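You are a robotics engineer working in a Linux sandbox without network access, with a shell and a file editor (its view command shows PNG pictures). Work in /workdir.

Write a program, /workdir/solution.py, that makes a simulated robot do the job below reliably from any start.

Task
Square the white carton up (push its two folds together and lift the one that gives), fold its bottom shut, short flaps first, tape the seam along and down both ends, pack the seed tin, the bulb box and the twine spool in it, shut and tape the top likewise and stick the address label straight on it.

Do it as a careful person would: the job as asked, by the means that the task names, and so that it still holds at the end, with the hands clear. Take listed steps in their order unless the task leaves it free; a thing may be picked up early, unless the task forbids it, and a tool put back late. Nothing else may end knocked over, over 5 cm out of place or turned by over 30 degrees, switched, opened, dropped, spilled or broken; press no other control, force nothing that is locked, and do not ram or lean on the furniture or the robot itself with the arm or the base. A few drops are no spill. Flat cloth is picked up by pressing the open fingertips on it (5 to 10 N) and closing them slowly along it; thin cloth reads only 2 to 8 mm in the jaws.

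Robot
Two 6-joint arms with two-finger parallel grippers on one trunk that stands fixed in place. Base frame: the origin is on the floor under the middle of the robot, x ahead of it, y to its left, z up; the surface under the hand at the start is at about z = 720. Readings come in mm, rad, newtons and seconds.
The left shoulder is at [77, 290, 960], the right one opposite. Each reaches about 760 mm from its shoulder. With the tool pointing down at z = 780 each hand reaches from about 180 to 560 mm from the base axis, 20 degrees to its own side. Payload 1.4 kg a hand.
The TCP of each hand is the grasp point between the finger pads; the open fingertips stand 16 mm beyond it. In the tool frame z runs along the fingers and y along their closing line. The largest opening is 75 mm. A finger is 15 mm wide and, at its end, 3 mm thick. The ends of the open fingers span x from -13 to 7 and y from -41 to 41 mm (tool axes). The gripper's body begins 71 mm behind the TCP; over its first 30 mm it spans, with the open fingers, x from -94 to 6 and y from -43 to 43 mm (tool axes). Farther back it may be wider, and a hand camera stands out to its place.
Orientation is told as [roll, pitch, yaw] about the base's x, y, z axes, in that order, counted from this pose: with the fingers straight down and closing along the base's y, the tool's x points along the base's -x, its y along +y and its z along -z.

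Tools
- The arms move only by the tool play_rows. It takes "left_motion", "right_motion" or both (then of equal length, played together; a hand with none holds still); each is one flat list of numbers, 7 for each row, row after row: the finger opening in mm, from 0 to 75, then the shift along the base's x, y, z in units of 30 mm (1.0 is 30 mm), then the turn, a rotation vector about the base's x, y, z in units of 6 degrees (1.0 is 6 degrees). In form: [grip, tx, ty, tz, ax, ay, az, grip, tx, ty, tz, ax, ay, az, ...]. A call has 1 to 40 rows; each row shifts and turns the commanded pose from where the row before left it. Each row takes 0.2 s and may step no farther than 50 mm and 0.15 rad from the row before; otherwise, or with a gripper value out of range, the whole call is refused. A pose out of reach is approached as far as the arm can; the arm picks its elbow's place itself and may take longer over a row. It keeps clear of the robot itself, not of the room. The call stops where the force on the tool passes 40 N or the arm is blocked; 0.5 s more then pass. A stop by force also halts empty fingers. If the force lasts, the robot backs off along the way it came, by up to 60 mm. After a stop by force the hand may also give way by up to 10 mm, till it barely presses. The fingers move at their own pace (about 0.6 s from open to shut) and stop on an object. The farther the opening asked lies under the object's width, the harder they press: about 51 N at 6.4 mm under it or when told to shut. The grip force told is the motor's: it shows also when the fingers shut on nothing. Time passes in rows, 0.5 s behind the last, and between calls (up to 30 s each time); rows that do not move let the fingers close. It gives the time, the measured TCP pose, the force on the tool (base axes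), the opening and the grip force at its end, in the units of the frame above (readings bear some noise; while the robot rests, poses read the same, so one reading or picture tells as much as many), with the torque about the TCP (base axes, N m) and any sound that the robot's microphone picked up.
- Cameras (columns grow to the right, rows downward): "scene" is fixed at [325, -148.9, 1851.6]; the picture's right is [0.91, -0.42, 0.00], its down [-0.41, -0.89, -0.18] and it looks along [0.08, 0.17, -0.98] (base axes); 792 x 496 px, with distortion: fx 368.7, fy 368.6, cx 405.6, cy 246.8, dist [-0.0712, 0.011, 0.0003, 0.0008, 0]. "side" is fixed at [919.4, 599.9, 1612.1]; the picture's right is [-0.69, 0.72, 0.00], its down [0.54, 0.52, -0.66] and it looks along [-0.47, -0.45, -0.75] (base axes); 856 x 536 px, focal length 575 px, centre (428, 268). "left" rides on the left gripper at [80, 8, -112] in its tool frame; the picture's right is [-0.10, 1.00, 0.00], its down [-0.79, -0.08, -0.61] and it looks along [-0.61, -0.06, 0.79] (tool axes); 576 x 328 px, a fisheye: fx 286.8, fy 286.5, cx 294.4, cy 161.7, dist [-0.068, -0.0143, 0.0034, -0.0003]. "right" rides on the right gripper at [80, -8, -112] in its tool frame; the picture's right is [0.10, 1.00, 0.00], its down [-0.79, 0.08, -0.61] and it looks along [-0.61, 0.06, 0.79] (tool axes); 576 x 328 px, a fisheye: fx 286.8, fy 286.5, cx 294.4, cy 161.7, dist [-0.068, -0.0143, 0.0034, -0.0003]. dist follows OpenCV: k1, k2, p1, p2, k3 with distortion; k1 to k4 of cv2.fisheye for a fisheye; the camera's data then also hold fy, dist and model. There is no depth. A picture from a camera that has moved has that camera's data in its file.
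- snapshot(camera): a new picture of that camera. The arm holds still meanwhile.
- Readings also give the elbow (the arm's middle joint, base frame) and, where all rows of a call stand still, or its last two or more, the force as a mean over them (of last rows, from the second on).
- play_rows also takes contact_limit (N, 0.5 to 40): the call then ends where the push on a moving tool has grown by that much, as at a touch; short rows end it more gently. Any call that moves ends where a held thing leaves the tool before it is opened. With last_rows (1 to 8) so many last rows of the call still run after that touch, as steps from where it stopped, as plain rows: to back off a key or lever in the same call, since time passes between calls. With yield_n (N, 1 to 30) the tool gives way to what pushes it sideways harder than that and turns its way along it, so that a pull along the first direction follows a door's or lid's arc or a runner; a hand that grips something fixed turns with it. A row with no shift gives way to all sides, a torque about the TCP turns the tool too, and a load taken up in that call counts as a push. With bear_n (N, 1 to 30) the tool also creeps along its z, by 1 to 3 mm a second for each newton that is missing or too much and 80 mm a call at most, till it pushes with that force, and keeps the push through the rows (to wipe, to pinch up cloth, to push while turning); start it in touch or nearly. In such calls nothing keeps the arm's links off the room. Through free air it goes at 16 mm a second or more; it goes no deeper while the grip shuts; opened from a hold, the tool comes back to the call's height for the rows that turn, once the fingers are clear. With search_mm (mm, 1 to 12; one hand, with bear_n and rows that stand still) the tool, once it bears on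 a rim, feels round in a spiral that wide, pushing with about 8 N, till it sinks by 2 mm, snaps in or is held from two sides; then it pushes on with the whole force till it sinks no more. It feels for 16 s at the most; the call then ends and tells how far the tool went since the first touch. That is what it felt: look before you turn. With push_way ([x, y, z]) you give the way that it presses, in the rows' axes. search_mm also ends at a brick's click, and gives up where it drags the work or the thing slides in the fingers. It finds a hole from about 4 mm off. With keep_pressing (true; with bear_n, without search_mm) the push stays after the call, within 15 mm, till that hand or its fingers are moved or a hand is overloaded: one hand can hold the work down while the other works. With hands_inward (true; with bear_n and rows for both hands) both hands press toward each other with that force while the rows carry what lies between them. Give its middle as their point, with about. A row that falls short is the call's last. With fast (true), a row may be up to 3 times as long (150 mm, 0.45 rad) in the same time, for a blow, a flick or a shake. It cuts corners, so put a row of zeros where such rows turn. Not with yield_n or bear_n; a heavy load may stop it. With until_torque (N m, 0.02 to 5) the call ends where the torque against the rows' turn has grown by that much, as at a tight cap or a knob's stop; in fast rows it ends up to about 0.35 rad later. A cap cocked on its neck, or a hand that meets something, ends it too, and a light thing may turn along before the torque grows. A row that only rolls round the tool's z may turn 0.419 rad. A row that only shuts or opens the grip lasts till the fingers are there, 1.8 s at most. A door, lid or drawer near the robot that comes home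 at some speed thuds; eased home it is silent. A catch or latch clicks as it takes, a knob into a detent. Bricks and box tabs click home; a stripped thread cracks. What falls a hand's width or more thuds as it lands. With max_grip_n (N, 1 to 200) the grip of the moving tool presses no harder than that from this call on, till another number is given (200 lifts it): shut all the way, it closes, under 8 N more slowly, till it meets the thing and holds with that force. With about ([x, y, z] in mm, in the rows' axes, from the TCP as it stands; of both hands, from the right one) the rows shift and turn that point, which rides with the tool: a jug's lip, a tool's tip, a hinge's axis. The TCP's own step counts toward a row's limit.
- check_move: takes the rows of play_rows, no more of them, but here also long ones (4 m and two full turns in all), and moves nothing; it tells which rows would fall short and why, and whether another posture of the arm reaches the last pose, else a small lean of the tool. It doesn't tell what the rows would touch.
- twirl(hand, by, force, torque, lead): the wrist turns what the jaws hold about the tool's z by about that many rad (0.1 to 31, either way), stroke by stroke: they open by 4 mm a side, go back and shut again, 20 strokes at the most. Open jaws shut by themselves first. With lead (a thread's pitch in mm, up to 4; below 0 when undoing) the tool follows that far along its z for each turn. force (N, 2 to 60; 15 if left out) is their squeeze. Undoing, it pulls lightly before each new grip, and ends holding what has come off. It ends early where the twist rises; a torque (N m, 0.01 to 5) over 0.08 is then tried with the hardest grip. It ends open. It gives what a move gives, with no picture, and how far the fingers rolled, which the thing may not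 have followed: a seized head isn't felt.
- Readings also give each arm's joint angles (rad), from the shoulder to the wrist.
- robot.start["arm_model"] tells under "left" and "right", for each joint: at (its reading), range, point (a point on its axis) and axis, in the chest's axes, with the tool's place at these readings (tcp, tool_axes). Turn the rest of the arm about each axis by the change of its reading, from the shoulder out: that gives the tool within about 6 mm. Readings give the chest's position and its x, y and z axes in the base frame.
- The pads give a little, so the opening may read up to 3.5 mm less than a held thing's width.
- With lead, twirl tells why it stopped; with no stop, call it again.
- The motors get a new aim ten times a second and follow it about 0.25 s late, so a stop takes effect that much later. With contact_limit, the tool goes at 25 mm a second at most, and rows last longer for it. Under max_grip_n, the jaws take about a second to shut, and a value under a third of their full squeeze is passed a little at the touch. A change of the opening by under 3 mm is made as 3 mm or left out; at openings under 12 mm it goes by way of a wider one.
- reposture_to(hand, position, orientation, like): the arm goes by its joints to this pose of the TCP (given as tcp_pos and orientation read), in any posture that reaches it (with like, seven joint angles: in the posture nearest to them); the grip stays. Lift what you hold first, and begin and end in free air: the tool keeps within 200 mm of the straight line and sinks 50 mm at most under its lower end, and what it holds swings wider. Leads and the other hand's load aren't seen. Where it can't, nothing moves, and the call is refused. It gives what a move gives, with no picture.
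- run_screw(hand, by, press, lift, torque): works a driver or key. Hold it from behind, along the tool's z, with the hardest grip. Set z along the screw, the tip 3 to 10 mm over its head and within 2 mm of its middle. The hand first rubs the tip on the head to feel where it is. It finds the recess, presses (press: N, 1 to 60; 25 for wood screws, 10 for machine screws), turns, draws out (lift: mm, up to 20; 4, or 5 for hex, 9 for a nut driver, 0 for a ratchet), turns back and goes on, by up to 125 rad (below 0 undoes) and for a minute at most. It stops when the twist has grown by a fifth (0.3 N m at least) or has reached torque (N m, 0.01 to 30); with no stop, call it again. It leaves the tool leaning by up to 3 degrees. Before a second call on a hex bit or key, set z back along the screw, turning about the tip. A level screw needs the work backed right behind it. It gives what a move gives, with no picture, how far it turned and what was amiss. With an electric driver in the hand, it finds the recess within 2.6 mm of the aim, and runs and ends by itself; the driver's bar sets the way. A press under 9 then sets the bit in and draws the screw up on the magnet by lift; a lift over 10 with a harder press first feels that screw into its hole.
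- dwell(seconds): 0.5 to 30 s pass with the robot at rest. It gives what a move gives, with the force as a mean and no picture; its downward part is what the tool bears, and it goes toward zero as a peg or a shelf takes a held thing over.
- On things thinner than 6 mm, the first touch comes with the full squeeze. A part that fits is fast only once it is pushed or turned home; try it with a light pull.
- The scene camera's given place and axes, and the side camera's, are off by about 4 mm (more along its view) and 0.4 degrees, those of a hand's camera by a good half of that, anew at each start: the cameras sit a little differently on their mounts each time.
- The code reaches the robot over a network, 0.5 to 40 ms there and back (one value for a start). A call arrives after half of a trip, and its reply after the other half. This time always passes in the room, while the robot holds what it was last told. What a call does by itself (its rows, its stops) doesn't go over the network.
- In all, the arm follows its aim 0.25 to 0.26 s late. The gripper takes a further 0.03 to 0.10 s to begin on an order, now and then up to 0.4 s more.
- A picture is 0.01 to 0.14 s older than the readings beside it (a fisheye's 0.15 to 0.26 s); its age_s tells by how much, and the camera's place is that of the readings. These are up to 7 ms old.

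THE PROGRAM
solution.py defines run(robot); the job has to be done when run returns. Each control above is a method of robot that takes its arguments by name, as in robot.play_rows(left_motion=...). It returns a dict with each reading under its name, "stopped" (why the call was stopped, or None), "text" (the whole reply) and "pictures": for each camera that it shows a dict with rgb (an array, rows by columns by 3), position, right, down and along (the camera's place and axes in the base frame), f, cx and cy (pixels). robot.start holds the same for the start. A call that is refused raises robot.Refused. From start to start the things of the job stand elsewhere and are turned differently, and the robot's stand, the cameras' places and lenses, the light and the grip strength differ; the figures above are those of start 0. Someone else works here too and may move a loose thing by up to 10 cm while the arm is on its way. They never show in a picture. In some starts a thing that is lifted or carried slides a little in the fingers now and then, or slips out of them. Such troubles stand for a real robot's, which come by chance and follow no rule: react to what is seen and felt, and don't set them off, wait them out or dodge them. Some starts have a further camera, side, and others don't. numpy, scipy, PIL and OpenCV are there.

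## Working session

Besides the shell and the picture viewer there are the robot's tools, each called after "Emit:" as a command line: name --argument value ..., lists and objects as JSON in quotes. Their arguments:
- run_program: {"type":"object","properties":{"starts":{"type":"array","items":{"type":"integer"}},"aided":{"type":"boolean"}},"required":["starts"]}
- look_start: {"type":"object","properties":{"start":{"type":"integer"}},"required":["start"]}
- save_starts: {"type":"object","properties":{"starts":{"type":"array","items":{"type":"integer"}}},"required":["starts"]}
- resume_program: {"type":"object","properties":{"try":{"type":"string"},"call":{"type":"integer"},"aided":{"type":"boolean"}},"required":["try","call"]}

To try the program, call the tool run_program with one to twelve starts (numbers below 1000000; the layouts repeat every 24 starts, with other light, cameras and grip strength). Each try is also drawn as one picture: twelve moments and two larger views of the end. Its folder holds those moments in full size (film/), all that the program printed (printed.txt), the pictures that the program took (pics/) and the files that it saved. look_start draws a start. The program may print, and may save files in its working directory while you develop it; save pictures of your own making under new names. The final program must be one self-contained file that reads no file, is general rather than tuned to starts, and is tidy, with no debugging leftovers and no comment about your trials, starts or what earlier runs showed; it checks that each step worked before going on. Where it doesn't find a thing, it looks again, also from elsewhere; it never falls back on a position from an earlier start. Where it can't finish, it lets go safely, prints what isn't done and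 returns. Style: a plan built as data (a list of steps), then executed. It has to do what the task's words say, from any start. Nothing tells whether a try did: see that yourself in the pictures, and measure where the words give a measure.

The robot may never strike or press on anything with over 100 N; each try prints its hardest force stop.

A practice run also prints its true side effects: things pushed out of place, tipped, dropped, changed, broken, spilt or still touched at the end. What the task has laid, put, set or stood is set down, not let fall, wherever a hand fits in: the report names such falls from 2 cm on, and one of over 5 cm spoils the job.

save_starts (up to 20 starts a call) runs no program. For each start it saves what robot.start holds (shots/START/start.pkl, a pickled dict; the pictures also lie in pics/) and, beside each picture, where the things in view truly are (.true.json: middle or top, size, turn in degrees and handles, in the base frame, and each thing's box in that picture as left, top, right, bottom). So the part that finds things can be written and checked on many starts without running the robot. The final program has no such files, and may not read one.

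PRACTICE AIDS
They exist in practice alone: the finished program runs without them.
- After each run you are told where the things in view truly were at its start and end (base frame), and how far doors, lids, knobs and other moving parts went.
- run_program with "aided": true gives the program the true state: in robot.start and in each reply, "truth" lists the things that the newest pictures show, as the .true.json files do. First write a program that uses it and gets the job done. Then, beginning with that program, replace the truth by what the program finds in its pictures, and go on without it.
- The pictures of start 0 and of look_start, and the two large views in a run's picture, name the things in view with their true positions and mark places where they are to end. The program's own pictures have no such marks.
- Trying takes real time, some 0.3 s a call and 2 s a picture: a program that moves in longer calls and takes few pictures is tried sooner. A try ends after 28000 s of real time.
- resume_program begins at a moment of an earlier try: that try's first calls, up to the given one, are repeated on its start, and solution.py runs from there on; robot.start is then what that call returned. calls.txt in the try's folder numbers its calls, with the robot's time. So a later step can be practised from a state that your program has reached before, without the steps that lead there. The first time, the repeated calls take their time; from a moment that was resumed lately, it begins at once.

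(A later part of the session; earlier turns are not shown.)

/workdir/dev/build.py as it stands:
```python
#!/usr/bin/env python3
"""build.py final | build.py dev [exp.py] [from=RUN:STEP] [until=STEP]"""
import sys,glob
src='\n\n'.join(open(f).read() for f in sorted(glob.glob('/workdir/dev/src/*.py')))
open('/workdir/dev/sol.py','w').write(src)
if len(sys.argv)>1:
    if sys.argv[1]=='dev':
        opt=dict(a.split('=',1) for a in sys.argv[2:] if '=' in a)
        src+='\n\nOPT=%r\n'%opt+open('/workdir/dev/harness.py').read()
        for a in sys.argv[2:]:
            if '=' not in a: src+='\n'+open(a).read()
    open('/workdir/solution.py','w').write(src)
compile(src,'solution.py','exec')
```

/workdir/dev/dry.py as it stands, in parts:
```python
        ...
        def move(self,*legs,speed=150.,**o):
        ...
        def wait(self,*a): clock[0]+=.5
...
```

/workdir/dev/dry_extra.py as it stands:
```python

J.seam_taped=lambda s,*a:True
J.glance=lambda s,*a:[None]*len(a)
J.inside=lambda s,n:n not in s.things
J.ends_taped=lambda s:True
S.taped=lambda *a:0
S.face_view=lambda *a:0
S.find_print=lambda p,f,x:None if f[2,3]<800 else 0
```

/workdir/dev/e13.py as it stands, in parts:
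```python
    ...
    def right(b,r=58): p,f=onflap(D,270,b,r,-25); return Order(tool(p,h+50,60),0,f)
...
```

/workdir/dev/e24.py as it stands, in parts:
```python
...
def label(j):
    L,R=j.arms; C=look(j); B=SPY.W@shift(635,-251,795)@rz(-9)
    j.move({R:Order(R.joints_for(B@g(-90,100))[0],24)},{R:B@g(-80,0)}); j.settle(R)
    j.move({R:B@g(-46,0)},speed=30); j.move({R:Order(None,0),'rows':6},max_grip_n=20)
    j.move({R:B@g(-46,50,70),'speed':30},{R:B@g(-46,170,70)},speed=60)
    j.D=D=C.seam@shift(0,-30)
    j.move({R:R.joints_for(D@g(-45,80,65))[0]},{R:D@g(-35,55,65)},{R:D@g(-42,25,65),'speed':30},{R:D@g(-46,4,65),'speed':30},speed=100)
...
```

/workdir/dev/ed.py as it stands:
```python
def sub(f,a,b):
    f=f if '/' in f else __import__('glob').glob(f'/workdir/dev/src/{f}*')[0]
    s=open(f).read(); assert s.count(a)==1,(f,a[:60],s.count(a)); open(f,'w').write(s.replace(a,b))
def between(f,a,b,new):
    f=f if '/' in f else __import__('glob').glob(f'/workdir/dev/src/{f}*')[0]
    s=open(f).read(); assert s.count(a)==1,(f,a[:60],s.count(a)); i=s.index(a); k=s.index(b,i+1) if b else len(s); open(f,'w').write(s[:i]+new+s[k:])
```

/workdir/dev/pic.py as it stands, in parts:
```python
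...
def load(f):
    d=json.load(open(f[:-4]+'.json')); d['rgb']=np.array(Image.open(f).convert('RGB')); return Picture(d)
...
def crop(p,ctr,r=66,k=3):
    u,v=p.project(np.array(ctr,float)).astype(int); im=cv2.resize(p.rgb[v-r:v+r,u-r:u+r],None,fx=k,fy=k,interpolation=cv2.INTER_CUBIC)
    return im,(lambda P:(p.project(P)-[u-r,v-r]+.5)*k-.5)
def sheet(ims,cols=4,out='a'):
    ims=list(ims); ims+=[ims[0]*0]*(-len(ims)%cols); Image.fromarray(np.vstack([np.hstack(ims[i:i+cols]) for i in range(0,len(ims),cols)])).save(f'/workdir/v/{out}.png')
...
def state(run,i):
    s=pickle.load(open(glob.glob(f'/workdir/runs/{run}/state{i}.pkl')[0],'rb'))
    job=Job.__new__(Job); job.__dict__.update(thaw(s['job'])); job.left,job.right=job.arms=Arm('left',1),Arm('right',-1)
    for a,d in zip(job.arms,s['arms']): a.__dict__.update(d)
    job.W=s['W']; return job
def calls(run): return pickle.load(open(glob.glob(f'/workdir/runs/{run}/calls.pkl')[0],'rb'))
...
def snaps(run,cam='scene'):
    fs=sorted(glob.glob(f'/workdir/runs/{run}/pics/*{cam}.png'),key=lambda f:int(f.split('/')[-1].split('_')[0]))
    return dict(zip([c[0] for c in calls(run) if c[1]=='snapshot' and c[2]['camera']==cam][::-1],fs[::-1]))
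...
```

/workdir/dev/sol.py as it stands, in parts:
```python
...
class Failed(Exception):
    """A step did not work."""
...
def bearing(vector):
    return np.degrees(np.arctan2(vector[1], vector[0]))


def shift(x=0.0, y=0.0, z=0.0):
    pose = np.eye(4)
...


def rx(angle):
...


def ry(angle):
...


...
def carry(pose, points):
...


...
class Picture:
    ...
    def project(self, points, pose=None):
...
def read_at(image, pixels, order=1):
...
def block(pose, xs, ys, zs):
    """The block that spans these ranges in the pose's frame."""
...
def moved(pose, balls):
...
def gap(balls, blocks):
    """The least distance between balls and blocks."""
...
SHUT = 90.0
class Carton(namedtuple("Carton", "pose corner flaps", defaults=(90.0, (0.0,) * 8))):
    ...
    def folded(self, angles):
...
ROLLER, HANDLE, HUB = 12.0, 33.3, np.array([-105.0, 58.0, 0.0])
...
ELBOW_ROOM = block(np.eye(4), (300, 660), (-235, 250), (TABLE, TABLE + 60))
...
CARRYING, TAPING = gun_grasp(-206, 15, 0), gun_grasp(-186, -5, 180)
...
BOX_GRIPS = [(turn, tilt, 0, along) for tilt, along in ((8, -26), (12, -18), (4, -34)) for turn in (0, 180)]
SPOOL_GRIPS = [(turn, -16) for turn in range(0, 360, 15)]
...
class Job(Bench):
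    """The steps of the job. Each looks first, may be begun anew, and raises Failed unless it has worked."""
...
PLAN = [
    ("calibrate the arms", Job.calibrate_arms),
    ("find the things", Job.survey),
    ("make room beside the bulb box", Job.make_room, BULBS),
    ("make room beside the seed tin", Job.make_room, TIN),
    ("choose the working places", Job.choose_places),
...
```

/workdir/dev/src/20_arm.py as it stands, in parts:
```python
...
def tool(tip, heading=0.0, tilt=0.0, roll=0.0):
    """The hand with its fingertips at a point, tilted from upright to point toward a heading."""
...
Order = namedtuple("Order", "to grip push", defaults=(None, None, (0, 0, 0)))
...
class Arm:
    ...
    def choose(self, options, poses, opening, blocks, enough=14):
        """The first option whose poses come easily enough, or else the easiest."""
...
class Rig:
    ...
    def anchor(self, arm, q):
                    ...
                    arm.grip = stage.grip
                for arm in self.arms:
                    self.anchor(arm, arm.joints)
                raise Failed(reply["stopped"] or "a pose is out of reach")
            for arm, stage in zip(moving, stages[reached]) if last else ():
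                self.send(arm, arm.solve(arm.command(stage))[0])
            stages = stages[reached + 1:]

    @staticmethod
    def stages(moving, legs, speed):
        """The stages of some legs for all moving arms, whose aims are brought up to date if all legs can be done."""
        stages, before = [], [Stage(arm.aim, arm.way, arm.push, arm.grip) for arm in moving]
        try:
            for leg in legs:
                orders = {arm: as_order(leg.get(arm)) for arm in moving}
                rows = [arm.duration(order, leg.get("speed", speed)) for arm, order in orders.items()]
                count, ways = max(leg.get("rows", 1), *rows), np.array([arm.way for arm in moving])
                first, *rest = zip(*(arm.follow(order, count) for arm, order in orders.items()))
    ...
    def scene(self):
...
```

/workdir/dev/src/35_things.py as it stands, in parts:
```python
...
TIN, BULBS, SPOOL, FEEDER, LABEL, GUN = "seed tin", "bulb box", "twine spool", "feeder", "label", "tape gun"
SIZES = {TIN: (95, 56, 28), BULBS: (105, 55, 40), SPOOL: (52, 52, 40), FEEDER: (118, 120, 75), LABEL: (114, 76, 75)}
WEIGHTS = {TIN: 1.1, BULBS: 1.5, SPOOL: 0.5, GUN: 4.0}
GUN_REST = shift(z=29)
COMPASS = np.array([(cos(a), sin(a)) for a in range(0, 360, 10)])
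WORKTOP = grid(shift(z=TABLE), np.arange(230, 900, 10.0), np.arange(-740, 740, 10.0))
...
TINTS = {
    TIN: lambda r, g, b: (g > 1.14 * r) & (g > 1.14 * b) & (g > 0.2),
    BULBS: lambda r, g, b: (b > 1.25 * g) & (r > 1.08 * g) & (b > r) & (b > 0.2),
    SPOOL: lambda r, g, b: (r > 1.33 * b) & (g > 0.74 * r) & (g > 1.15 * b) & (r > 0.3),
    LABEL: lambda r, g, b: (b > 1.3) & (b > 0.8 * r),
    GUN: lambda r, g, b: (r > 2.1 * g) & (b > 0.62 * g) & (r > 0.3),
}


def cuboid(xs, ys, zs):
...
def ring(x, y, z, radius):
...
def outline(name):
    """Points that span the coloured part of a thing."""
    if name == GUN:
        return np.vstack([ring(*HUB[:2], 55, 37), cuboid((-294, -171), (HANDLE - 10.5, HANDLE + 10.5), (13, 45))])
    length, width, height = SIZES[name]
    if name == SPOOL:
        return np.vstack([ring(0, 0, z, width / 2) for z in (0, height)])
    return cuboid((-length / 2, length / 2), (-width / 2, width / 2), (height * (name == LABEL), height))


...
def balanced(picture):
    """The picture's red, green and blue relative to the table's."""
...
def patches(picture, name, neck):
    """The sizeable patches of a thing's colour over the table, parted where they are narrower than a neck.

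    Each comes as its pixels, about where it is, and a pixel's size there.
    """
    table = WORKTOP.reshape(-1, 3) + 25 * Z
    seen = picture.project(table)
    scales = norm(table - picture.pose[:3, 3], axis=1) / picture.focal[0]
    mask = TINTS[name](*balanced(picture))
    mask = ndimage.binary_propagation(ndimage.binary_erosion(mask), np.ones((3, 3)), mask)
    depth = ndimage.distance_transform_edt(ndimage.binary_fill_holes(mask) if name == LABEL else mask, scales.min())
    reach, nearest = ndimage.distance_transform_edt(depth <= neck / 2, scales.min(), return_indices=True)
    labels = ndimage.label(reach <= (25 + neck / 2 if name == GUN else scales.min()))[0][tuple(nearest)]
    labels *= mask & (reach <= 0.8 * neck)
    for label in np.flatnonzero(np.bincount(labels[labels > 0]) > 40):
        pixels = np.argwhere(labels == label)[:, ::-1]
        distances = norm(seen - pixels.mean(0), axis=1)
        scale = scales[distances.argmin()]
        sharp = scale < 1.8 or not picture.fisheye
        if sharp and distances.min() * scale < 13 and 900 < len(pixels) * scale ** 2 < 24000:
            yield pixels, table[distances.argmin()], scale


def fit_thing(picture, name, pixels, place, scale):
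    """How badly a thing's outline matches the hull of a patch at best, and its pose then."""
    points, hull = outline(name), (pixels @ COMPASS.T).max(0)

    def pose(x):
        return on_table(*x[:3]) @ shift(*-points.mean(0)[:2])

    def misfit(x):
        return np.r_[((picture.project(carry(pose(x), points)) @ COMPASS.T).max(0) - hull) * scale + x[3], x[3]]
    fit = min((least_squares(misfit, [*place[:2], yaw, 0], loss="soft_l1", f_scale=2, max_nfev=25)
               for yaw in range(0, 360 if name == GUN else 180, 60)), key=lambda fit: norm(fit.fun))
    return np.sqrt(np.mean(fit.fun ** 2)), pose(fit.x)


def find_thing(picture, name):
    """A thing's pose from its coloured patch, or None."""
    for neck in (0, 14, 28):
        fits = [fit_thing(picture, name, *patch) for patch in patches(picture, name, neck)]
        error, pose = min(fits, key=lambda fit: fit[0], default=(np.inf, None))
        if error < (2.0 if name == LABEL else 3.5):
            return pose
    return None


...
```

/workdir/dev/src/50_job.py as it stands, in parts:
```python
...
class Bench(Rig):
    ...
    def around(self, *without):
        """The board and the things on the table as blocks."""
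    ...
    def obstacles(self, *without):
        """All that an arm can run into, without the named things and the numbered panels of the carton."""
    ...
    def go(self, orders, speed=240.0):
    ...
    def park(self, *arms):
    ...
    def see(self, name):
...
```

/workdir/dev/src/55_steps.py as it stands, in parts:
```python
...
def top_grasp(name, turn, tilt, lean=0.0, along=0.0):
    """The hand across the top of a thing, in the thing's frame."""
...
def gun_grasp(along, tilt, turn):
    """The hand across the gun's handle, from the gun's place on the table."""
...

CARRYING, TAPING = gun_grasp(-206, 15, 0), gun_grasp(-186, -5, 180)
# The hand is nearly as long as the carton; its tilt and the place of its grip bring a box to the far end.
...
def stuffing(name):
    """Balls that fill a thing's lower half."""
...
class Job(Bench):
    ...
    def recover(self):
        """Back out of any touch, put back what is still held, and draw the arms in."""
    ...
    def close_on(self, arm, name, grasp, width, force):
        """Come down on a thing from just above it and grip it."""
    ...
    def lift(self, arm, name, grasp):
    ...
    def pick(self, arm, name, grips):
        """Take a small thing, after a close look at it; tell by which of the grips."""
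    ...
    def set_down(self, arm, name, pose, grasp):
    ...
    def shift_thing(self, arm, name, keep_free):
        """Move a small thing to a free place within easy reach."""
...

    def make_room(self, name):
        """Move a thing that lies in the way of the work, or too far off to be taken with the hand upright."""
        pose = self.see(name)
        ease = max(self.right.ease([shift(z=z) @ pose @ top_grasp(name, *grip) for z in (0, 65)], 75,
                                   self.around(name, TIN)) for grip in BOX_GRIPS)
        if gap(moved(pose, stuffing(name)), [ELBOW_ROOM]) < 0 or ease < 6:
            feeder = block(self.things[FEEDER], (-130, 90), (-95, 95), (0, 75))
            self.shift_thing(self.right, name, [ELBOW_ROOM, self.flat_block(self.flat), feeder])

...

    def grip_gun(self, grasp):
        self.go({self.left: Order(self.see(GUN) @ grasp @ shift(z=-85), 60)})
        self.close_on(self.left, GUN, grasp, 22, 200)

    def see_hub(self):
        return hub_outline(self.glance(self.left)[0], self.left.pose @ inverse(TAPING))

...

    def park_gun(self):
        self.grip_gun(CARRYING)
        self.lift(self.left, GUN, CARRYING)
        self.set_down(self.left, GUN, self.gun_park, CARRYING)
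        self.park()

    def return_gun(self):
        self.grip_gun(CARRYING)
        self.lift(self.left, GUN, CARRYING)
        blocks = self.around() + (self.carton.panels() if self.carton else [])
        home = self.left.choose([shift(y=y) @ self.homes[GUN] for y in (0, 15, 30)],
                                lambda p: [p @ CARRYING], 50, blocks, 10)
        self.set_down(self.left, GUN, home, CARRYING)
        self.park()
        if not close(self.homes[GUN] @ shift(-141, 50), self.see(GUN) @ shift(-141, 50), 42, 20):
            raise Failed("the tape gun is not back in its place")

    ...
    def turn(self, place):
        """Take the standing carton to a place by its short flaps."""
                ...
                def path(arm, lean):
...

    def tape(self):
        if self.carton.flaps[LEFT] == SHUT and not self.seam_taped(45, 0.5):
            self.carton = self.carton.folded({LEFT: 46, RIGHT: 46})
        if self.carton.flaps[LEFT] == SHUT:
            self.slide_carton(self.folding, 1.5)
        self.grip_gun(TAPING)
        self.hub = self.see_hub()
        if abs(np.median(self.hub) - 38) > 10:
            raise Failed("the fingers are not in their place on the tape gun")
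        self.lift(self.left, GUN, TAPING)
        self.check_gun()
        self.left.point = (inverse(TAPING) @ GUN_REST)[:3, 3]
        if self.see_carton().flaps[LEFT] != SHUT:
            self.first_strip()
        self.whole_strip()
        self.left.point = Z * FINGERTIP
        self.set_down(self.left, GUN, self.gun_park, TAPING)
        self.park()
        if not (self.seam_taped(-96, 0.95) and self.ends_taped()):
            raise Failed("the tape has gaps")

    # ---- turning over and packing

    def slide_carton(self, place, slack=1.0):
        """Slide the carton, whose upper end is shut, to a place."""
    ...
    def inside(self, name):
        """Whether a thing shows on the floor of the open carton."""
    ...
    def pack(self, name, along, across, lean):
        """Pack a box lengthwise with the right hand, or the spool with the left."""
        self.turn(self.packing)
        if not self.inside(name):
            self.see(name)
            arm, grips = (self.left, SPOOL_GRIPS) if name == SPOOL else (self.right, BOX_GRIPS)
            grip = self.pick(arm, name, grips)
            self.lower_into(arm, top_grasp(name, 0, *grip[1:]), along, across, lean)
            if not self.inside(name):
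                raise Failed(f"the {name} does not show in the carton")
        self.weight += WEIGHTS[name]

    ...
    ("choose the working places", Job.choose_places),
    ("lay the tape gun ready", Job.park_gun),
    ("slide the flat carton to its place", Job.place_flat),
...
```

View /workdir/v/a.png

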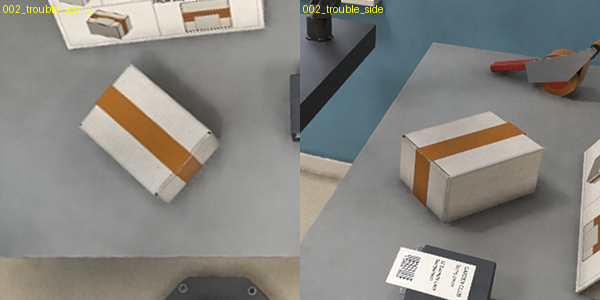

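```bash
cd /workdir/runs && for f in 0[89]*_start*/log.txt; do grep -A3 "TROUBLE.*held thing left" $f | grep -E "TROUBLE|see " | head -4 | sed -e "s/stopped in row.*is now the//" | cut -c1-170 | sed "s|^|${f%%/*} |"; done; ls -d 09[0-9]_start* | wc -l; grep -l "left the tool" 100*/calls.txt; grep -n "left the tool" 100*/calls.txt | cut -c1-200; cat /tmp/bash_jobs.1000/c98036f90b8c/stdout | tail -4
```

```text
083_start13 [366 857s] TROUBLE  ['pack_box:1780', 'lower_into:1769', 'move:574']
083_start13 [381 880s] TROUBLE the bulb box is not to be seen ['pack_box:1775', 'see:1104', 'search:1080']
087_start4 [78 115s] TROUBLE  ['make_room:1331', 'shift_thing:1315', 'pick:1298', 'close_on:1280', 'move:584']
087_start4 [86 127s] see [ 455. -282.] 63 | seed tin [ 452. -282.  734.] y61.0
087_start4 [95 146s] TROUBLE the seed tin is not in the fingers ['make_room:1331', 'shift_thing:1315', 'pick:1298', 'close_on:1276']
087_start4 [101 154s] see [ 443. -355.] 62 | seed tin [ 440. -354.  734.] y62.0
091_start5 [247 595s] TROUBLE   ['tape:1742', 'take_gun:1342', 'close_on:1280', 'move:584']
091_start5 [255 606s] see [515. 462.] -43 | red tape gun [511. 465. 749.] y-44.0
094_start25 [565 1463s] TROUBLE  ['tape:1747', 'set_down:1304', 'go:1090', 'travel:635', 'move:584']
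094_start25 [582 1485s] TROUBLE the tape gun is not to be seen ['tape:1741', 'take_gun:1340', 'see:1131', 'search:1107']
094_start37 [76 114s] TROUBLE  ['park_gun:1379', 'set_down:1304', 'go:1090', 'travel:635', 'move:584']
094_start37 [86 126s] see [488. 387.] -38 | red tape gun [482. 388. 749.] y-39.0
094_start37 [94 138s] TROUBLE a finger came down on the tape gun ['park_gun:1378', 'take_gun:1342', 'close_on:1272']
094_start37 [101 146s] see [490. 389.] -40 | red tape gun [484. 390. 749.] y-41.0
094_start41 [440 1067s] TROUBLE   ['pack:1821', 'pick:1298', 'close_on:1280', 'move:584']
094_start42 [82 121s] TROUBLE   ['park_gun:1379', 'set_down:1304', 'go:1090', 'travel:635', 'move:584']
094_start42 [92 133s] see [569. 355.] -10 | 
094_start47 [433 1055s] TROUBLE   ['pack:1821', 'pick:1298', 'close_on:1280', 'move:584']
094_start47 [618 1548s] TROUBLE   ['tape:1747', 'set_down:1305', 'move:584']
094_start47 [629 1563s] see [602. 472.] -50 | 
097_start109 [80 119s] TROUBLE   ['park_gun:1433', 'lift:1322', 'move:588']
097_start109 [90 130s] see [437. 206.] 10 | 
097_start109 [331 756s] TROUBLE   ['tape:1815', 'first_strip:1761', 'go:1106', 'travel:639', 'move:588']
097_start109 [342 769s] see [529. 471.] -38 | red tape gun [523. 470. 749.] y-39.0
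097_start118 [438 1032s] TROUBLE  ['pack:1892', 'pick:1341', 'lift:1322', 'move:588']
099_start113 [396 952s] TROUBLE  ['pack:1907', 'pick:1344', 'lift:1325', 'move:588']
099_start113 [422 995s] TROUBLE  ['pack:1907', 'pick:1344', 'lift:1325', 'move:588']
099_start117 [94 150s] TROUBLE   ['park_gun:1436', 'lift:1325', 'move:588']
099_start117 [101 157s] see [521. 310.] 10 | 
52
099_start112 28
099_start113 30
099_start114 32
099_start116 28
```

```bash
cd /workdir/dev && kill -- -$(cat /tmp/bash_jobs.1000/c98036f90b8c/pid); python3 build.py; cat > d31.py <<'E'
from pic import *
S=snaps('094_start25'); ns=[n for n in S if n>575]; print(sorted(ns))
p=load(S[min(ns)]); ims=[crop(p,(500,400,750),75,3)[0]]
p=load(S[520]); ims.append(crop(p,(500,400,750),75,3)[0])
T=snaps('094_start25','side'); p=load(T[max(T)]); ims.append(crop(p,(500,400,750),112,450/224)[0])
sheet(ims,3)
for n,name,k,r in calls('094_start25'):
    if n>565 and n<590:
        for t in r.get('truth',[]):
            if 'gun' in t['name']: print(n,t)
E
python3 d31.py | cut -c1-400 | head; tail -30 ../runs/094_start25/printed.txt | cut -c1-200; ls ../runs/094_start25
```

```text
[576, 578, 580, 582, 583, 592, 593, 595, 597, 599, 600, 609, 610, 612, 614, 616, 617, 626]
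566 {'name': 'red tape gun', 'centre': [601.0, 507.0, 769.0], 'size': [307.0, 125.0, 58.0], 'yaw': -21.0, 'tilt': 90, 'foot_top_z': [656.0, 883.0], 'handles': [[514.0, 540.0, 752.0]]}
567 {'name': 'red tape gun', 'centre': [601.0, 507.0, 769.0], 'size': [307.0, 125.0, 58.0], 'yaw': -21.0, 'tilt': 90, 'foot_top_z': [656.0, 883.0], 'handles': [[514.0, 540.0, 752.0]]}
568 {'name': 'red tape gun', 'centre': [601.0, 507.0, 769.0], 'size': [307.0, 125.0, 58.0], 'yaw': -21.0, 'tilt': 90, 'foot_top_z': [656.0, 883.0], 'handles': [[514.0, 540.0, 752.0]]}
569 {'name': 'red tape gun', 'centre': [601.0, 507.0, 769.0], 'size': [307.0, 125.0, 58.0], 'yaw': -21.0, 'tilt': 90, 'foot_top_z': [656.0, 883.0], 'handles': [[514.0, 540.0, 752.0]]}
570 {'name': 'red tape gun', 'centre': [601.0, 507.0, 769.0], 'size': [307.0, 125.0, 58.0], 'yaw': -21.0, 'tilt': 90, 'foot_top_z': [656.0, 883.0], 'handles': [[514.0, 540.0, 752.0]]}
571 {'name': 'red tape gun', 'centre': [601.0, 507.0, 769.0], 'size': [307.0, 125.0, 58.0], 'yaw': -21.0, 'tilt': 90, 'foot_top_z': [656.0, 883.0], 'handles': [[514.0, 540.0, 752.0]]}
581 {'name': 'red tape gun', 'centre': [601.0, 507.0, 769.0], 'size': [307.0, 125.0, 58.0], 'yaw': -21.0, 'tilt': 90, 'foot_top_z': [656.0, 883.0], 'handles': [[514.0, 540.0, 752.0]]}
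582 {'name': 'red tape gun', 'centre': [601.0, 507.0, 769.0], 'size': [307.0, 125.0, 58.0], 'yaw': -21.0, 'tilt': 90, 'foot_top_z': [656.0, 883.0], 'handles': [[514.0, 540.0, 752.0]]}
583 {'name': 'red tape gun', 'centre': [601.0, 507.0, 769.0], 'size': [307.0, 125.0, 58.0], 'yaw': -21.0, 'tilt': 90, 'foot_top_z': [656.0, 883.0], 'handles': [[514.0, 540.0, 752.0]]}
Trying to fold the long bottom flaps: the flaps spring up too far.
Trying to tape the top: stopped in row 31 (left hand): the held thing left the tool; the commanded pose is now the measured one.
Trying to tape the top: the tape gun is not to be seen.
Trying to tape the top: the tape gun is not to be seen.
Trying to tape the top: the tape gun is not to be seen.
EXC 23 the tape gun is not to be seen
calls.pkl
calls.txt
film
film.png
fits.pkl
log.txt
pics
printed.txt
solution.py
state0.pkl
state1.pkl
state10.pkl
state11.pkl
state12.pkl
state13.pkl
state14.pkl
state15.pkl
state16.pkl
state17.pkl
state18.pkl
state19.pkl
state2.pkl
state20.pkl
state21.pkl
state22.pkl
state23.pkl
state3.pkl
state4.pkl
state5.pkl
state6.pkl
state7.pkl
state8.pkl
state9.pkl
trace.txt
vbash: kill: (-21493) - No such process
```

View /workdir/v/a.png

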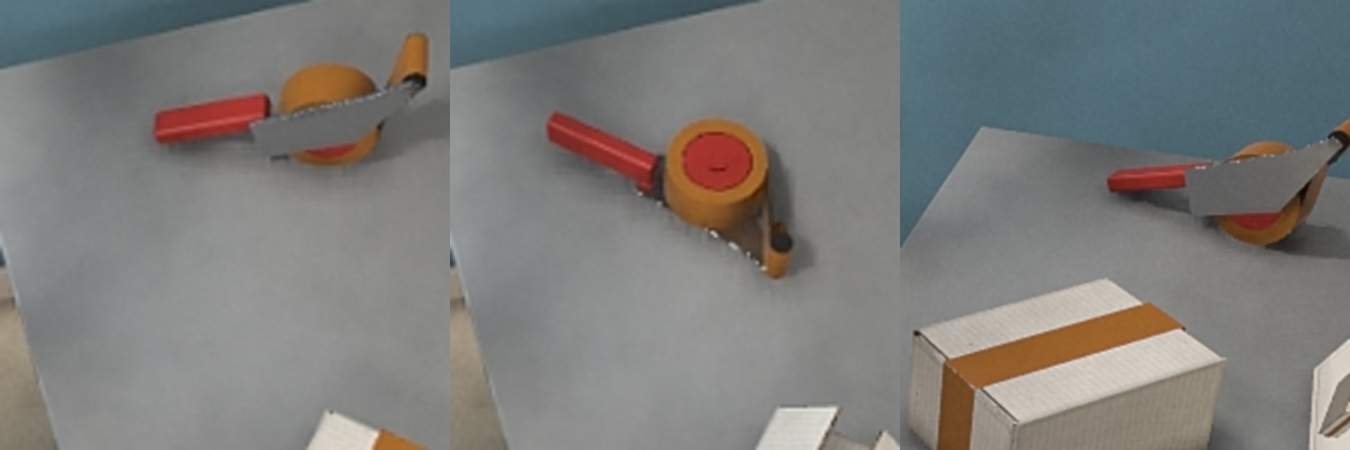

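```bash
cd /workdir/dev && tail -3 /tmp/bash_jobs.1000/c98036f90b8c/stdout; python3 - <<'E'
from ed import *
sub('35','''SIZES = {TIN''','''UPSET_GUN = "tape gun on its edge"
SIZES = {TIN''')
sub('35','''GUN_REST = shift(z=29)
''','''GUN_REST, GUN_ON_EDGE = shift(z=29), shift(z=55) @ ry(-21) @ rx(-90) @ shift(*-HUB)
''')
sub('35','''(b > 0.62 * g) & (r > 0.3),
''','''(b > 0.62 * g) & (r > 0.3),
    UPSET_GUN: lambda r, g, b: (r > 1.9 * b) & (r > 1.35 * g) & (r > 0.25),
''')
sub('35','''    if name == GUN:
        return np.vstack([ring(*HUB[:2], 55, 37), cuboid((-294, -171), (HANDLE - 10.5, HANDLE + 10.5), (13, 45))])
''','''    handle = cuboid((-294, -171), (HANDLE - 10.5, HANDLE + 10.5), (-16, 16))
    if name == GUN:
        return carry(GUN_REST, np.vstack([handle, ring(*HUB[:2], 26, 37)]))
    if name == UPSET_GUN:
        rolls = [ring(*axis, z, radius) for axis, radius in ((HUB[:2], 55), ((0, 0), ROLLER + 3)) for z in (-24, 24)]
        return carry(GUN_ON_EDGE, np.vstack([handle, *rolls]))
''')
sub('35','''    labels = ndimage.label(reach <= (25 + neck / 2 if name == GUN else scales.min()))[0][tuple(nearest)]
''','''    labels = ndimage.label(reach <= (scales.min() if name in SIZES else 25 + neck / 2))[0][tuple(nearest)]
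''')
sub('35','''range(0, 360 if name == GUN else 180, 60)''','''range(0, 180 if name in SIZES else 360, 60)''')
E
grep -n "ROLLER" src/*; python3 build.py; cat > d32.py <<'E'
from pic import *
def errs(p):
    out=[]
    for neck in (0,14,28):
        f=[fit_thing(p,UPSET_GUN,*q) for q in patches(p,UPSET_GUN,neck)]
        e,P=min(f,key=lambda a:a[0],default=(99,np.eye(4))); out.append((round(float(e),1),*P[:2,3].round().tolist(),round(bearing(P[:,0]))))
    return out
S=snaps('094_start25')
for n in (576,592,626): print(errs(load(S[n])))
print(sorted(min(e[0] for e in errs(load(f))) for f in glob.glob('/workdir/shots/*/pics/*scene.png')[:40]))
print(sorted(min(e[0] for e in errs(load(S[n]))) for n in sorted(S)[::3] if n<565))
E
time python3 d32.py
```

```text
099_start116 28
099_start117 32
099_start119 28
src/15_shapes.py:97:ROLLER, HANDLE, HUB = 12.0, 33.3, np.array([-105.0, 58.0, 0.0])
src/35_things.py:37:        rolls = [ring(*axis, z, radius) for axis, radius in ((HUB[:2], 55), ((0, 0), ROLLER + 3)) for z in (-24, 24)]
[(2.4, 639.0, 493.0, -21), (2.4, 639.0, 493.0, -21), (4.9, 468.0, -19.0, -134)]
[(2.4, 639.0, 493.0, -21), (2.4, 639.0, 493.0, -21), (4.9, 468.0, -19.0, -134)]
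[(2.4, 639.0, 493.0, -21), (2.4, 639.0, 493.0, -21), (4.9, 468.0, -19.0, -134)]
[14.4, 14.6, 15.0, 15.2, 16.2, 16.3, 16.3, 16.4, 16.5, 17.1, 17.3, 17.4, 17.6, 17.7, 17.9, 18.0, 18.0, 18.1, 18.2, 18.4, 18.4, 18.4, 18.4, 18.5, 18.5, 18.6, 18.7, 18.7, 18.8, 18.9, 18.9, 19.0, 19.1, 19.1, 19.8, 20.7, 21.0, 21.9, 22.6, 22.7]
[5.0, 7.1, 17.8, 17.9, 17.9, 17.9, 18.2, 18.8, 19.0, 19.1, 19.1, 19.1, 19.2, 19.2, 19.2, 19.3, 19.3, 19.3, 19.3, 19.4, 19.4, 19.4, 19.5, 19.5, 19.6]
real	0m27.355s
user	0m26.743s
sys	0m0.547s
```

```bash
cd /workdir/dev && python3 - <<'E'
from ed import *
sub('35','''        if error < (2.0 if name == LABEL else 3.5):
            return pose
    return None
''','''        if error < {LABEL: 2.0, UPSET_GUN: 4.5}.get(name, 3.5):
            return pose
    return None


def find_upset_gun(picture):
    """The place under the gun's hub if it stands on its roll, or None. The red handle tells it from a strip of tape."""
    pose = find_thing(picture, UPSET_GUN)
    if pose is None:
        return None
    handle = picture.project(carry(pose @ GUN_ON_EDGE, [(-232, HANDLE, 0)]))
    return pose if read_at(TINTS[GUN](*balanced(picture)), handle, 0).all() else None
''')
sub('55','''    def grip_gun(self, grasp):
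''','''    def tip_gun_back(self, pose):
        """Tip the gun, which has come to stand on its edge, onto the side that it lay on."""
        left = self.left

        def way(tilt):
            return [tool(carry(pose, (0, y, z)), bearing(pose[:3, 3] - left.base), tilt)
                    for y, z in ((65, 190), (65, 88), (-35, 88), (-35, 150))]
        above, *push = way(left.choose((15, 30, 45, 60), way, 0, self.obstacles(GUN)))
        self.go({left: Order(above, 0)})
        self.move(*({left: hand} for hand in push), speed=40)
        self.park()

    def grip_gun(self, grasp):
        upset = find_upset_gun(self.scene()) if self.failures else None
        if upset is not None:
            self.tip_gun_back(upset)
''')
E
python3 build.py dev from=094_start25:23 retry=6; cat > exp_upset.py <<'E'
_tape=Job.tape; FIRST=[1]
def tape_x(j):
    if FIRST:
        FIRST.pop(); j.wait()
        for a in j.arms: j.anchor(a,a.joints)
        j.left.grip=0; j.right.grip=0; j.things.pop(GUN); j.carton=j.carton.folded(dict.fromkeys(range(4),SHUT)); raise Failed('slipped')
    _tape(j)
PLAN[23]=(PLAN[23][0],tape_x)
E
python3 build.py dev exp_upset.py from=094_start25:23 retry=6; sed -n 562,567p ../runs/094_start25/calls.txt | cut -c1-150; timeout 500 python3 dry.py 1 2 5 9 14 18 21 23 steps=9:24 | cut -c1-700
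```

```text
562 1454.3 s play_rows
563 1461.1 s play_rows
564 1461.9 s reposture_to
565 1462.6 s reposture_to
566 1462.6 s snapshot
567 1462.7 s snapshot
start 2 866s cpu 16s goal y [40, 25, 0, -25] | 18.pick:1379 l:m4 0.03;
start 1 841s cpu 16s goal y [40, 25, 28, -25] | 15.turn_over:1938 r:feeder 1;
start 5 841s cpu 16s goal y [40, 25, 0, -25] |
start 9 859s cpu 17s goal y [50, 25, 0, -25] |
start 14 896s cpu 17s goal y [80, 25, 98, -25] |
start 18 862s cpu 17s goal y [70, 25, 70, -25] | 15.turn_over:1938 r:feeder 0;
start 21 893s cpu 17s goal y [90, 25, 112, -25] |
start 23 891s cpu 17s goal y [60, 25, 70, -25] |
```

Emit:
resume_program --try "094_start25" --call 563 --aided true

```text
start 25: the program ran to its end; ended at 1627 s after 95 calls; force stops 0; side effects: none; picture: runs/101_start25/film.png
truly, at the start (base frame, mm): white carton middle [498.0, 91.0, 722.0], turned -101.0 degrees; seed tin middle [368.0, -335.0, 734.0], turned -170.0 degrees; white carton inside top [454.0, 100.0, 798.0], turned -101.0 degrees; bulb box middle [335.0, -456.0, 740.0], turned -159.0 degrees; twine spool middle [312.0, 447.0, 740.0], turned -155.0 degrees; address label middle [505.0, -320.0, 795.0], turned -90.0 degrees; red tape gun middle [464.0, 304.0, 749.0], turned 10.0 degrees; label feeder middle [531.0, -320.0, 757.0], turned -90.0 degrees; white carton left bottom flap middle [420.0, 137.0, 728.0], turned to 0.0 degrees (shut 90.0, open 0.0)
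truly, at the end (base frame, mm): white carton middle [555.0, -42.0, 772.0], turned -133.0 degrees; address label middle [505.0, -320.0, 795.0], turned -90.0 degrees
truly, parts that move: white carton left bottom flap turns from 90 (shut) to 0 (open) degrees: 0 at the start, -2.3 to 113.1 on the way, 89.7 at the end; white carton left wall turns from 90 (shut) to 0 (open) degrees: 2 at the start, 2 to 135 on the way, 89.6 at the end; white carton front bottom flap turns from 90 (shut) to 0 (open) degrees: 0 at the start, -4.1 to 90.3 on the way, 90 at the end; white carton left top flap turns from 90 (shut) to 0 (open) degrees: 0 at the start, -0.9 to 106 on the way, 89.9 at the end; white carton front top flap turns from 90 (shut) to 0 (open) degrees: 0 at the start, -0.6 to 90.3 on the way, 90.3 at the end; white carton back wall turns from 90 (shut) to 0 (open) degrees: 178 at the start, 45 to 178 on the way, 90.4 at the end; white carton back bottom flap turns from 90 (shut) to 0 (open) degrees: 0 at the start, -5.3 to 90.3 on the way, 90 at the end; white carton back top flap turns from 90 (shut) to 0 (open) degrees: 0 at the start, -8.7 to 90.3 on the way, 90.2 at the end
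Trying to tape the top: slipped.
Trying to tape the top: stopped in row 9 (left hand): the held thing left the tool; the commanded pose is now the measured one.
Trying to tape the top: the left hand cannot reach [512. 287. 807.].
Trying to tape the top: the left hand cannot reach [512. 287. 807.].
Trying to tape the top: the left hand cannot reach [512. 287. 807.].
Trying to tape the top: the left hand cannot reach [513. 287. 807.].
EXC 23 gave up
```

```bash
cd /workdir/dev && cut -c1-230 ../runs/101_start25/log.txt; ls ../runs/101_start25/v; cat > d33.py <<'E'
from pic import *
S=snaps('101_start25'); ns=sorted(S); print(ns); ims=[]
for n in ns[:12]:
    im=crop(load(S[n]),(500,330,750),95,1.6)[0]; cv2.putText(im,str(n),(2,12),0,.42,(255,255,0)); ims.append(im)
sheet(ims,4)
E
python3 d33.py
```

```text
[519 1336s] == step 23 tape the top
[522 1464s] TROUBLE slipped ['tape_x:2228']
[532 1478s] carton [498.   9.] 45.4 c 94 [90 90 90 90] [24] | inside [498.   8. 728.] y-133.0
[532 1478s] taped 1.0
[533 1478s] carton [498.   9.] 45.5 c 94 [90 90 90 90] [24] | inside [498.   8. 728.] y-133.0
[540 1497s] see [564. 412.] -42 | 
[549 1511s] hub [33.8 33.5 33.  33.5 33.5 34.  34.2] 
[552 1515s] hub [33.8 33.8 33.5 33.5 33.8 33.5 34. ] 0.25
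[553 1515s] carton [498.   9.] 45.6 c 94 [90 90 90 90] [24] | inside [498.   8. 728.] y-133.0
[555 1525s] touch -0.7
[556 1525s] carton [498.  10.] 44.8 c 95 [90 90 90 90] [22] | inside [498.   8. 728.] y-133.0
[557 1530s] STOP stopped in row 9 (left hand): the held thing left the tool; the commanded pose is now the measured one
[559 1532s] TROUBLE stopped in row 9 (left hand): the held thing left the tool; the commanded pose is now the  ['tape_x:2229', 'tape:1899', 'whole_strip:1855', 'go:1147', 'travel:652', 'move:593']
[569 1547s] carton [498.   9.] 45.9 c 94 [90 90 90 90] [25] | inside [498.   8. 728.] y-133.0
[569 1547s] taped 1.0
[570 1547s] carton [498.   9.] 45.6 c 95 [90 90 90 90] [25] | inside [498.   8. 728.] y-133.0
[572 1547s] see [560. 310.] 7 | 
[573 1557s] TROUBLE the left hand cannot reach [512. 287. 807.] ['tape_x:2229', 'tape:1890', 'grip_gun:1450', 'close_on:1352', 'move:580', 'stages:607', '<genexpr>:607', 'follow:513', 'leg:493']
[580 1567s] carton [498.   9.] 45.7 c 94 [90 90 90 90] [25] | inside [498.   8. 728.] y-133.0
[580 1567s] taped 1.0
[581 1567s] carton [498.   9.] 45.4 c 95 [90 90 90 90] [25] | inside [498.   8. 728.] y-133.0
[583 1567s] see [560. 310.] 7 | 
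[584 1577s] TROUBLE the left hand cannot reach [512. 287. 807.] ['tape_x:2229', 'tape:1890', 'grip_gun:1450', 'close_on:1352', 'move:580', 'stages:607', '<genexpr>:607', 'follow:513', 'leg:493']
[591 1587s] carton [498.   9.] 45.5 c 94 [90 90 90 90] [24] | inside [498.   8. 728.] y-133.0
[591 1587s] taped 1.0
[592 1587s] carton [498.   9.] 45.6 c 94 [90 90 90 90] [24] | inside [498.   8. 728.] y-133.0
[594 1587s] see [560. 310.] 8 | 
[595 1597s] TROUBLE the left hand cannot reach [512. 287. 807.] ['tape_x:2229', 'tape:1890', 'grip_gun:1450', 'close_on:1352', 'move:580', 'stages:607', '<genexpr>:607', 'follow:513', 'leg:493']
[602 1607s] carton [498.   9.] 45.7 c 94 [90 90 90 90] [25] | inside [498.   8. 728.] y-133.0
[602 1607s] taped 1.0
[603 1607s] carton [498.   9.] 45.4 c 95 [90 90 90 90] [25] | inside [498.   8. 728.] y-133.0
[605 1607s] see [560. 310.] 7 | 
[606 1617s] TROUBLE the left hand cannot reach [513. 287. 807.] ['tape_x:2229', 'tape:1890', 'grip_gun:1450', 'close_on:1352', 'move:580', 'stages:607', '<genexpr>:607', 'follow:513', 'leg:493']
[612 1627s] EXC Failed('gave up') []
000_trouble_scene.png
000_trouble_side.png
001_trouble_scene.png
001_trouble_side.png
002_trouble_scene.png
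002_trouble_side.png
003_trouble_scene.png
003_trouble_side.png
004_trouble_scene.png
004_trouble_side.png
005_trouble_scene.png
005_trouble_side.png
006_exc_scene.png
006_exc_side.png
[523, 532, 533, 534, 540, 553, 556, 560, 569, 570, 571, 572, 574, 580, 581, 582, 583, 585, 591, 592, 593, 594, 596, 602, 603, 604, 605, 607, 613]
```

View /workdir/v/a.png

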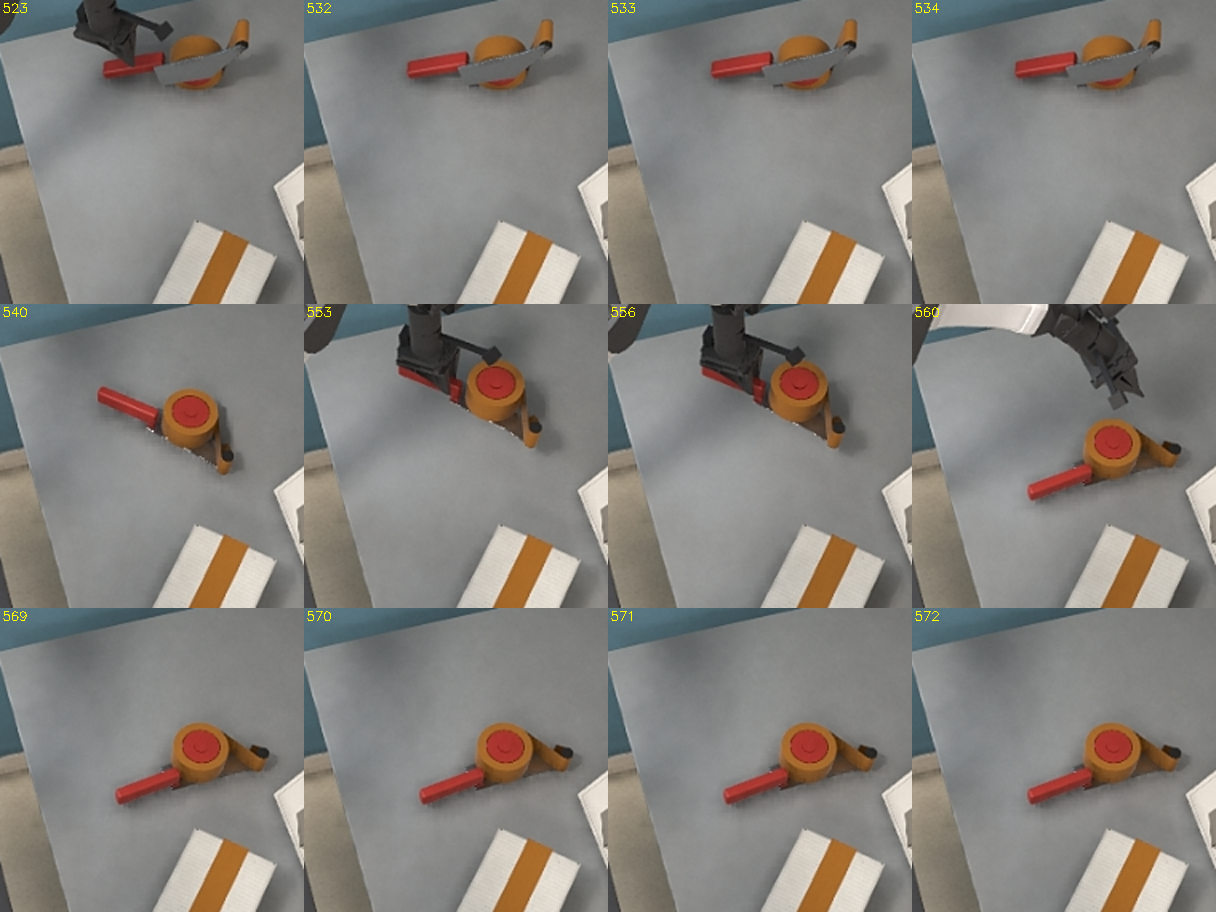

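```bash
cd /workdir/dev && python3 - <<'E'
from ed import *
between('55','''    def grip_gun(self''','''    def see_hub''','''    def grip_gun(self, grasp):
        self.go({self.left: Order(self.things[GUN] @ grasp @ shift(z=-85), 60)})
        self.close_on(self.left, GUN, grasp, 22, 200)

    def ready_gun(self, wanted=None):
        """Take the gun to its parking place, where every grasp is in reach, unless it lies well for the wanted one."""
        left, upset = self.left, find_upset_gun(self.scene())
        if upset is not None:
            self.tip_gun_back(upset)
        pose, blocks = self.see(GUN), self.obstacles(GUN)

        def way(grasp):
            return [pose @ shift(z=up) @ grasp for up in (0, 65)]
        in_the_way = gap(moved(pose, stuffing(GUN)), [ELBOW_ROOM]) < 0
        if wanted is None or in_the_way or left.ease(way(wanted), 60, blocks) < 0:
            grasp = left.choose((CARRYING, FETCHING, TAPING), way, 60, blocks, 0)
            self.grip_gun(grasp)
            self.lift(left, GUN, grasp)
            self.set_down(left, GUN, self.gun_park, grasp)
            self.park()
            self.see(GUN)

''')
between('55','''    def park_gun(self''','''    def return_gun''','')
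sub('55','''    def return_gun(self):
''','''    def return_gun(self):
        self.ready_gun(CARRYING)
''')
sub('55','''        self.grip_gun(TAPING)
''','''        self.ready_gun(TAPING)
        self.grip_gun(TAPING)
''')
sub('55','Job.park_gun','Job.ready_gun')
sub('55','''CARRYING, TAPING = gun_grasp(-206, 15, 0), gun_grasp(-186, -5, 180)''','''CARRYING, FETCHING, TAPING = gun_grasp(-206, 15, 0), gun_grasp(-206, 30, 0), gun_grasp(-186, -5, 180)''')
sub('55','''        self.set_down(self.left, GUN, self.gun_park, TAPING)
        self.park()
        if not (self.seam''','''        try:
            self.set_down(self.left, GUN, self.gun_park, TAPING)
        except Failed as trouble:
            print(f"Laying the tape gun down: {trouble}.")
            self.recover()
            self.ready_gun(CARRYING)
        self.park()
        if not (self.seam''')
between('55','''    def make_room(self''','''    @staticmethod
    def flat_block''','''    def packer(self, name):
        """The arm that packs a thing, and its grips for that."""
        return (self.left, SPOOL_GRIPS) if name == SPOOL else (self.right, BOX_GRIPS)

    def make_room(self, name):
        """Move a thing that lies in the way of the work, or too far off to be taken with the hand upright."""
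        pose, (arm, grips) = self.see(name), self.packer(name)
        ease = max(arm.ease([shift(z=z) @ pose @ top_grasp(name, *grip) for z in (0, 65)], 75, self.around(name, TIN))
                   for grip in grips)
        if gap(moved(pose, stuffing(name)), [ELBOW_ROOM]) < 0 or ease < (0 if name == SPOOL else 6):
            feeder = block(self.things[FEEDER], (-130, 90), (-95, 95), (0, 75))
            self.shift_thing(arm, name, [ELBOW_ROOM, self.flat_block(self.flat), feeder])

''')
between('55','''        """Pack a box lengthwise''','''            grip = self.pick(arm, name, grips)''','''        self.turn(self.packing)
        if not self.inside(name):
            self.make_room(name)
            arm, grips = self.packer(name)
''')
E
python3 build.py; grep -n "in_the_way" src/*; cat dry_extra.py; cat > d34.py <<'E'
from pic import *
import os
for r in sorted(glob.glob('/workdir/runs/09[479]_*/state24.pkl')):
    run=os.path.basename(os.path.dirname(r)); out=[]
    for k,gs in ((5,(CARRYING,FETCHING)),(13,(TAPING,)),(23,(TAPING,)),(24,(CARRYING,FETCHING))):
        j=state(run,k); P=j.things[GUN]
        out.append([round(j.left.ease([P@shift(z=z)@g for z in (0,65)],60,j.obstacles(GUN))) for g in gs]+[f'g{gap(moved(P,stuffing(GUN)),[ELBOW_ROOM]):.0f}'])
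    for k,n in ((16,TIN),(17,BULBS),(18,SPOOL)):
        j=state(run,k); a,G=j.packer(n); P=j.things[n]
        out.append((round(max(a.ease([shift(z=z)@P@top_grasp(n,*g) for z in (0,65)],75,j.around(n,TIN)) for g in G)),round(gap(moved(P,stuffing(n)),[ELBOW_ROOM]))))
    print(run,*out)
E
python3 d34.py | tr -d "',"
```

```text
src/55_steps.py:219:        in_the_way = gap(moved(pose, stuffing(GUN)), [ELBOW_ROOM]) < 0
src/55_steps.py:220:        if wanted is None or in_the_way or left.ease(way(wanted), 60, blocks) < 0:

J.seam_taped=lambda s,*a:True
J.glance=lambda s,*a:[None]*len(a)
J.inside=lambda s,n:n not in s.things
J.ends_taped=lambda s:True
S.taped=lambda *a:0
S.face_view=lambda *a:0
S.find_print=lambda p,f,x:None if f[2,3]<800 else 0
094_start24 [13 13 g46] [13 g157] [13 g157] [13 13 g157] (31 38) (56 69) (30 231)
094_start27 [13 13 g-46] [13 g77] [13 g77] [13 13 g77] (22 60) (59 177) (48 106)
094_start33 [13 13 g0] [13 g81] [13 g81] [10 -15 g81] (57 82) (49 207) (23 284)
094_start38 [13 13 g101] [9 g132] [9 g132] [13 13 g132] (25 98) (15 12) (37 139)
094_start40 [13 13 g-41] [13 g77] [13 g77] [13 13 g77] (36 16) (69 255) (70 96)
094_start42 [13 13 g-7] [13 g97] [13 g97] [13 13 g97] (52 5) (70 149) (41 151)
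094_start47 [13 13 g44] [13 g77] [13 g77] [13 13 g77] (15 213) (51 93) (71 194)
097_start104 [13 13 g65] [12 g77] [12 g77] [13 13 g77] (51 142) (45 190) (69 169)
097_start108 [13 13 g-41] [11 g112] [11 g112] [13 13 g112] (44 78) (98 241) (58 146)
097_start109 [13 13 g-47] [13 g77] [13 g77] [13 13 g77] (39 220) (76 351) (51 138)
097_start111 [13 13 g5] [13 g97] [13 g97] [13 13 g97] (78 11) (52 230) (58 190)
097_start115 [13 13 g23] [13 g77] [13 g77] [13 13 g77] (50 37) (69 199) (74 81)
097_start118 [13 13 g-30] [13 g77] [13 g77] [13 13 g77] (52 42) (52 188) (47 135)
097_start25 [13 13 g-1] [13 g77] [13 g77] [13 13 g77] (35 66) (88 181) (75 176)
099_start100 [13 13 g51] [13 g132] [13 g132] [13 13 g132] (75 135) (20 160) (53 118)
099_start101 [13 13 g-46] [13 g77] [13 g77] [13 13 g77] (57 93) (62 226) (51 142)
099_start102 [13 13 g50] [9 g132] [9 g132] [13 13 g132] (26 255) (58 107) (63 128)
099_start103 [13 13 g5] [13 g77] [13 g77] [13 13 g77] (28 242) (86 133) (43 238)
099_start110 [13 13 g97] [11 g132] [11 g132] [13 13 g132] (24 75) (15 14) (55 105)
099_start112 [13 13 g-41] [9 g112] [9 g112] [13 13 g112] (37 20) (67 261) (36 93)
099_start113 [13 13 g2] [13 g77] [13 g77] [13 13 g77] (9 231) (40 118) (50 210)
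099_start114 [13 13 g-1] [13 g97] [13 g97] [13 13 g97] (54 2) (70 146) (66 161)
099_start116 [13 13 g59] [13 g97] [13 g97] [13 13 g97] (42 35) (45 95) (48 222)
099_start117 [13 13 g-5] [13 g117] [13 g117] [13 13 g117] (16 247) (52 162) (32 182)
099_start119 [13 13 g32] [13 g77] [13 g77] [13 13 g77] (16 214) (51 95) (73 177)
```

```bash
cd /workdir/dev && python3 - <<'E'
from ed import *
sub('55','''            self.make_room(name)
            arm, grips''','''            if self.failures:
                self.make_room(name)
            self.see(name)
            arm, grips''')
sub('55','''        self.ready_gun(TAPING)
        self.grip_gun(TAPING)
''','''        self.grip_gun(TAPING)
''')
sub('55','''    def tape(self):
''','''    def tape(self):
        self.ready_gun(TAPING)
''')
E
echo "S.find_upset_gun=lambda p:None" >> dry_extra.py
python3 build.py dev exp_upset.py from=094_start25:23 retry=6; sed -n '/    def tape(self)/,/turning over/p' src/55_steps.py
```

```text
    def tape(self):
        self.ready_gun(TAPING)
        if self.carton.flaps[LEFT] == SHUT and not self.seam_taped(45, 0.5):
            self.carton = self.carton.folded({LEFT: 46, RIGHT: 46})
        if self.carton.flaps[LEFT] == SHUT:
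            self.slide_carton(self.folding, 1.5)
        self.grip_gun(TAPING)
        self.hub = self.see_hub()
        if abs(np.median(self.hub) - 38) > 10:
            raise Failed("the fingers are not in their place on the tape gun")
        self.lift(self.left, GUN, TAPING)
        self.check_gun()
        self.left.point = (inverse(TAPING) @ GUN_REST)[:3, 3]
        if self.see_carton().flaps[LEFT] != SHUT:
            self.first_strip()
        self.whole_strip()
        self.left.point = Z * FINGERTIP
        try:
            self.set_down(self.left, GUN, self.gun_park, TAPING)
        except Failed as trouble:
            print(f"Laying the tape gun down: {trouble}.")
            self.recover()
            self.ready_gun(CARRYING)
        self.park()
        if not (self.seam_taped(-96, 0.95) and self.ends_taped()):
            raise Failed("the tape has gaps")

    # ---- turning over and packing
```

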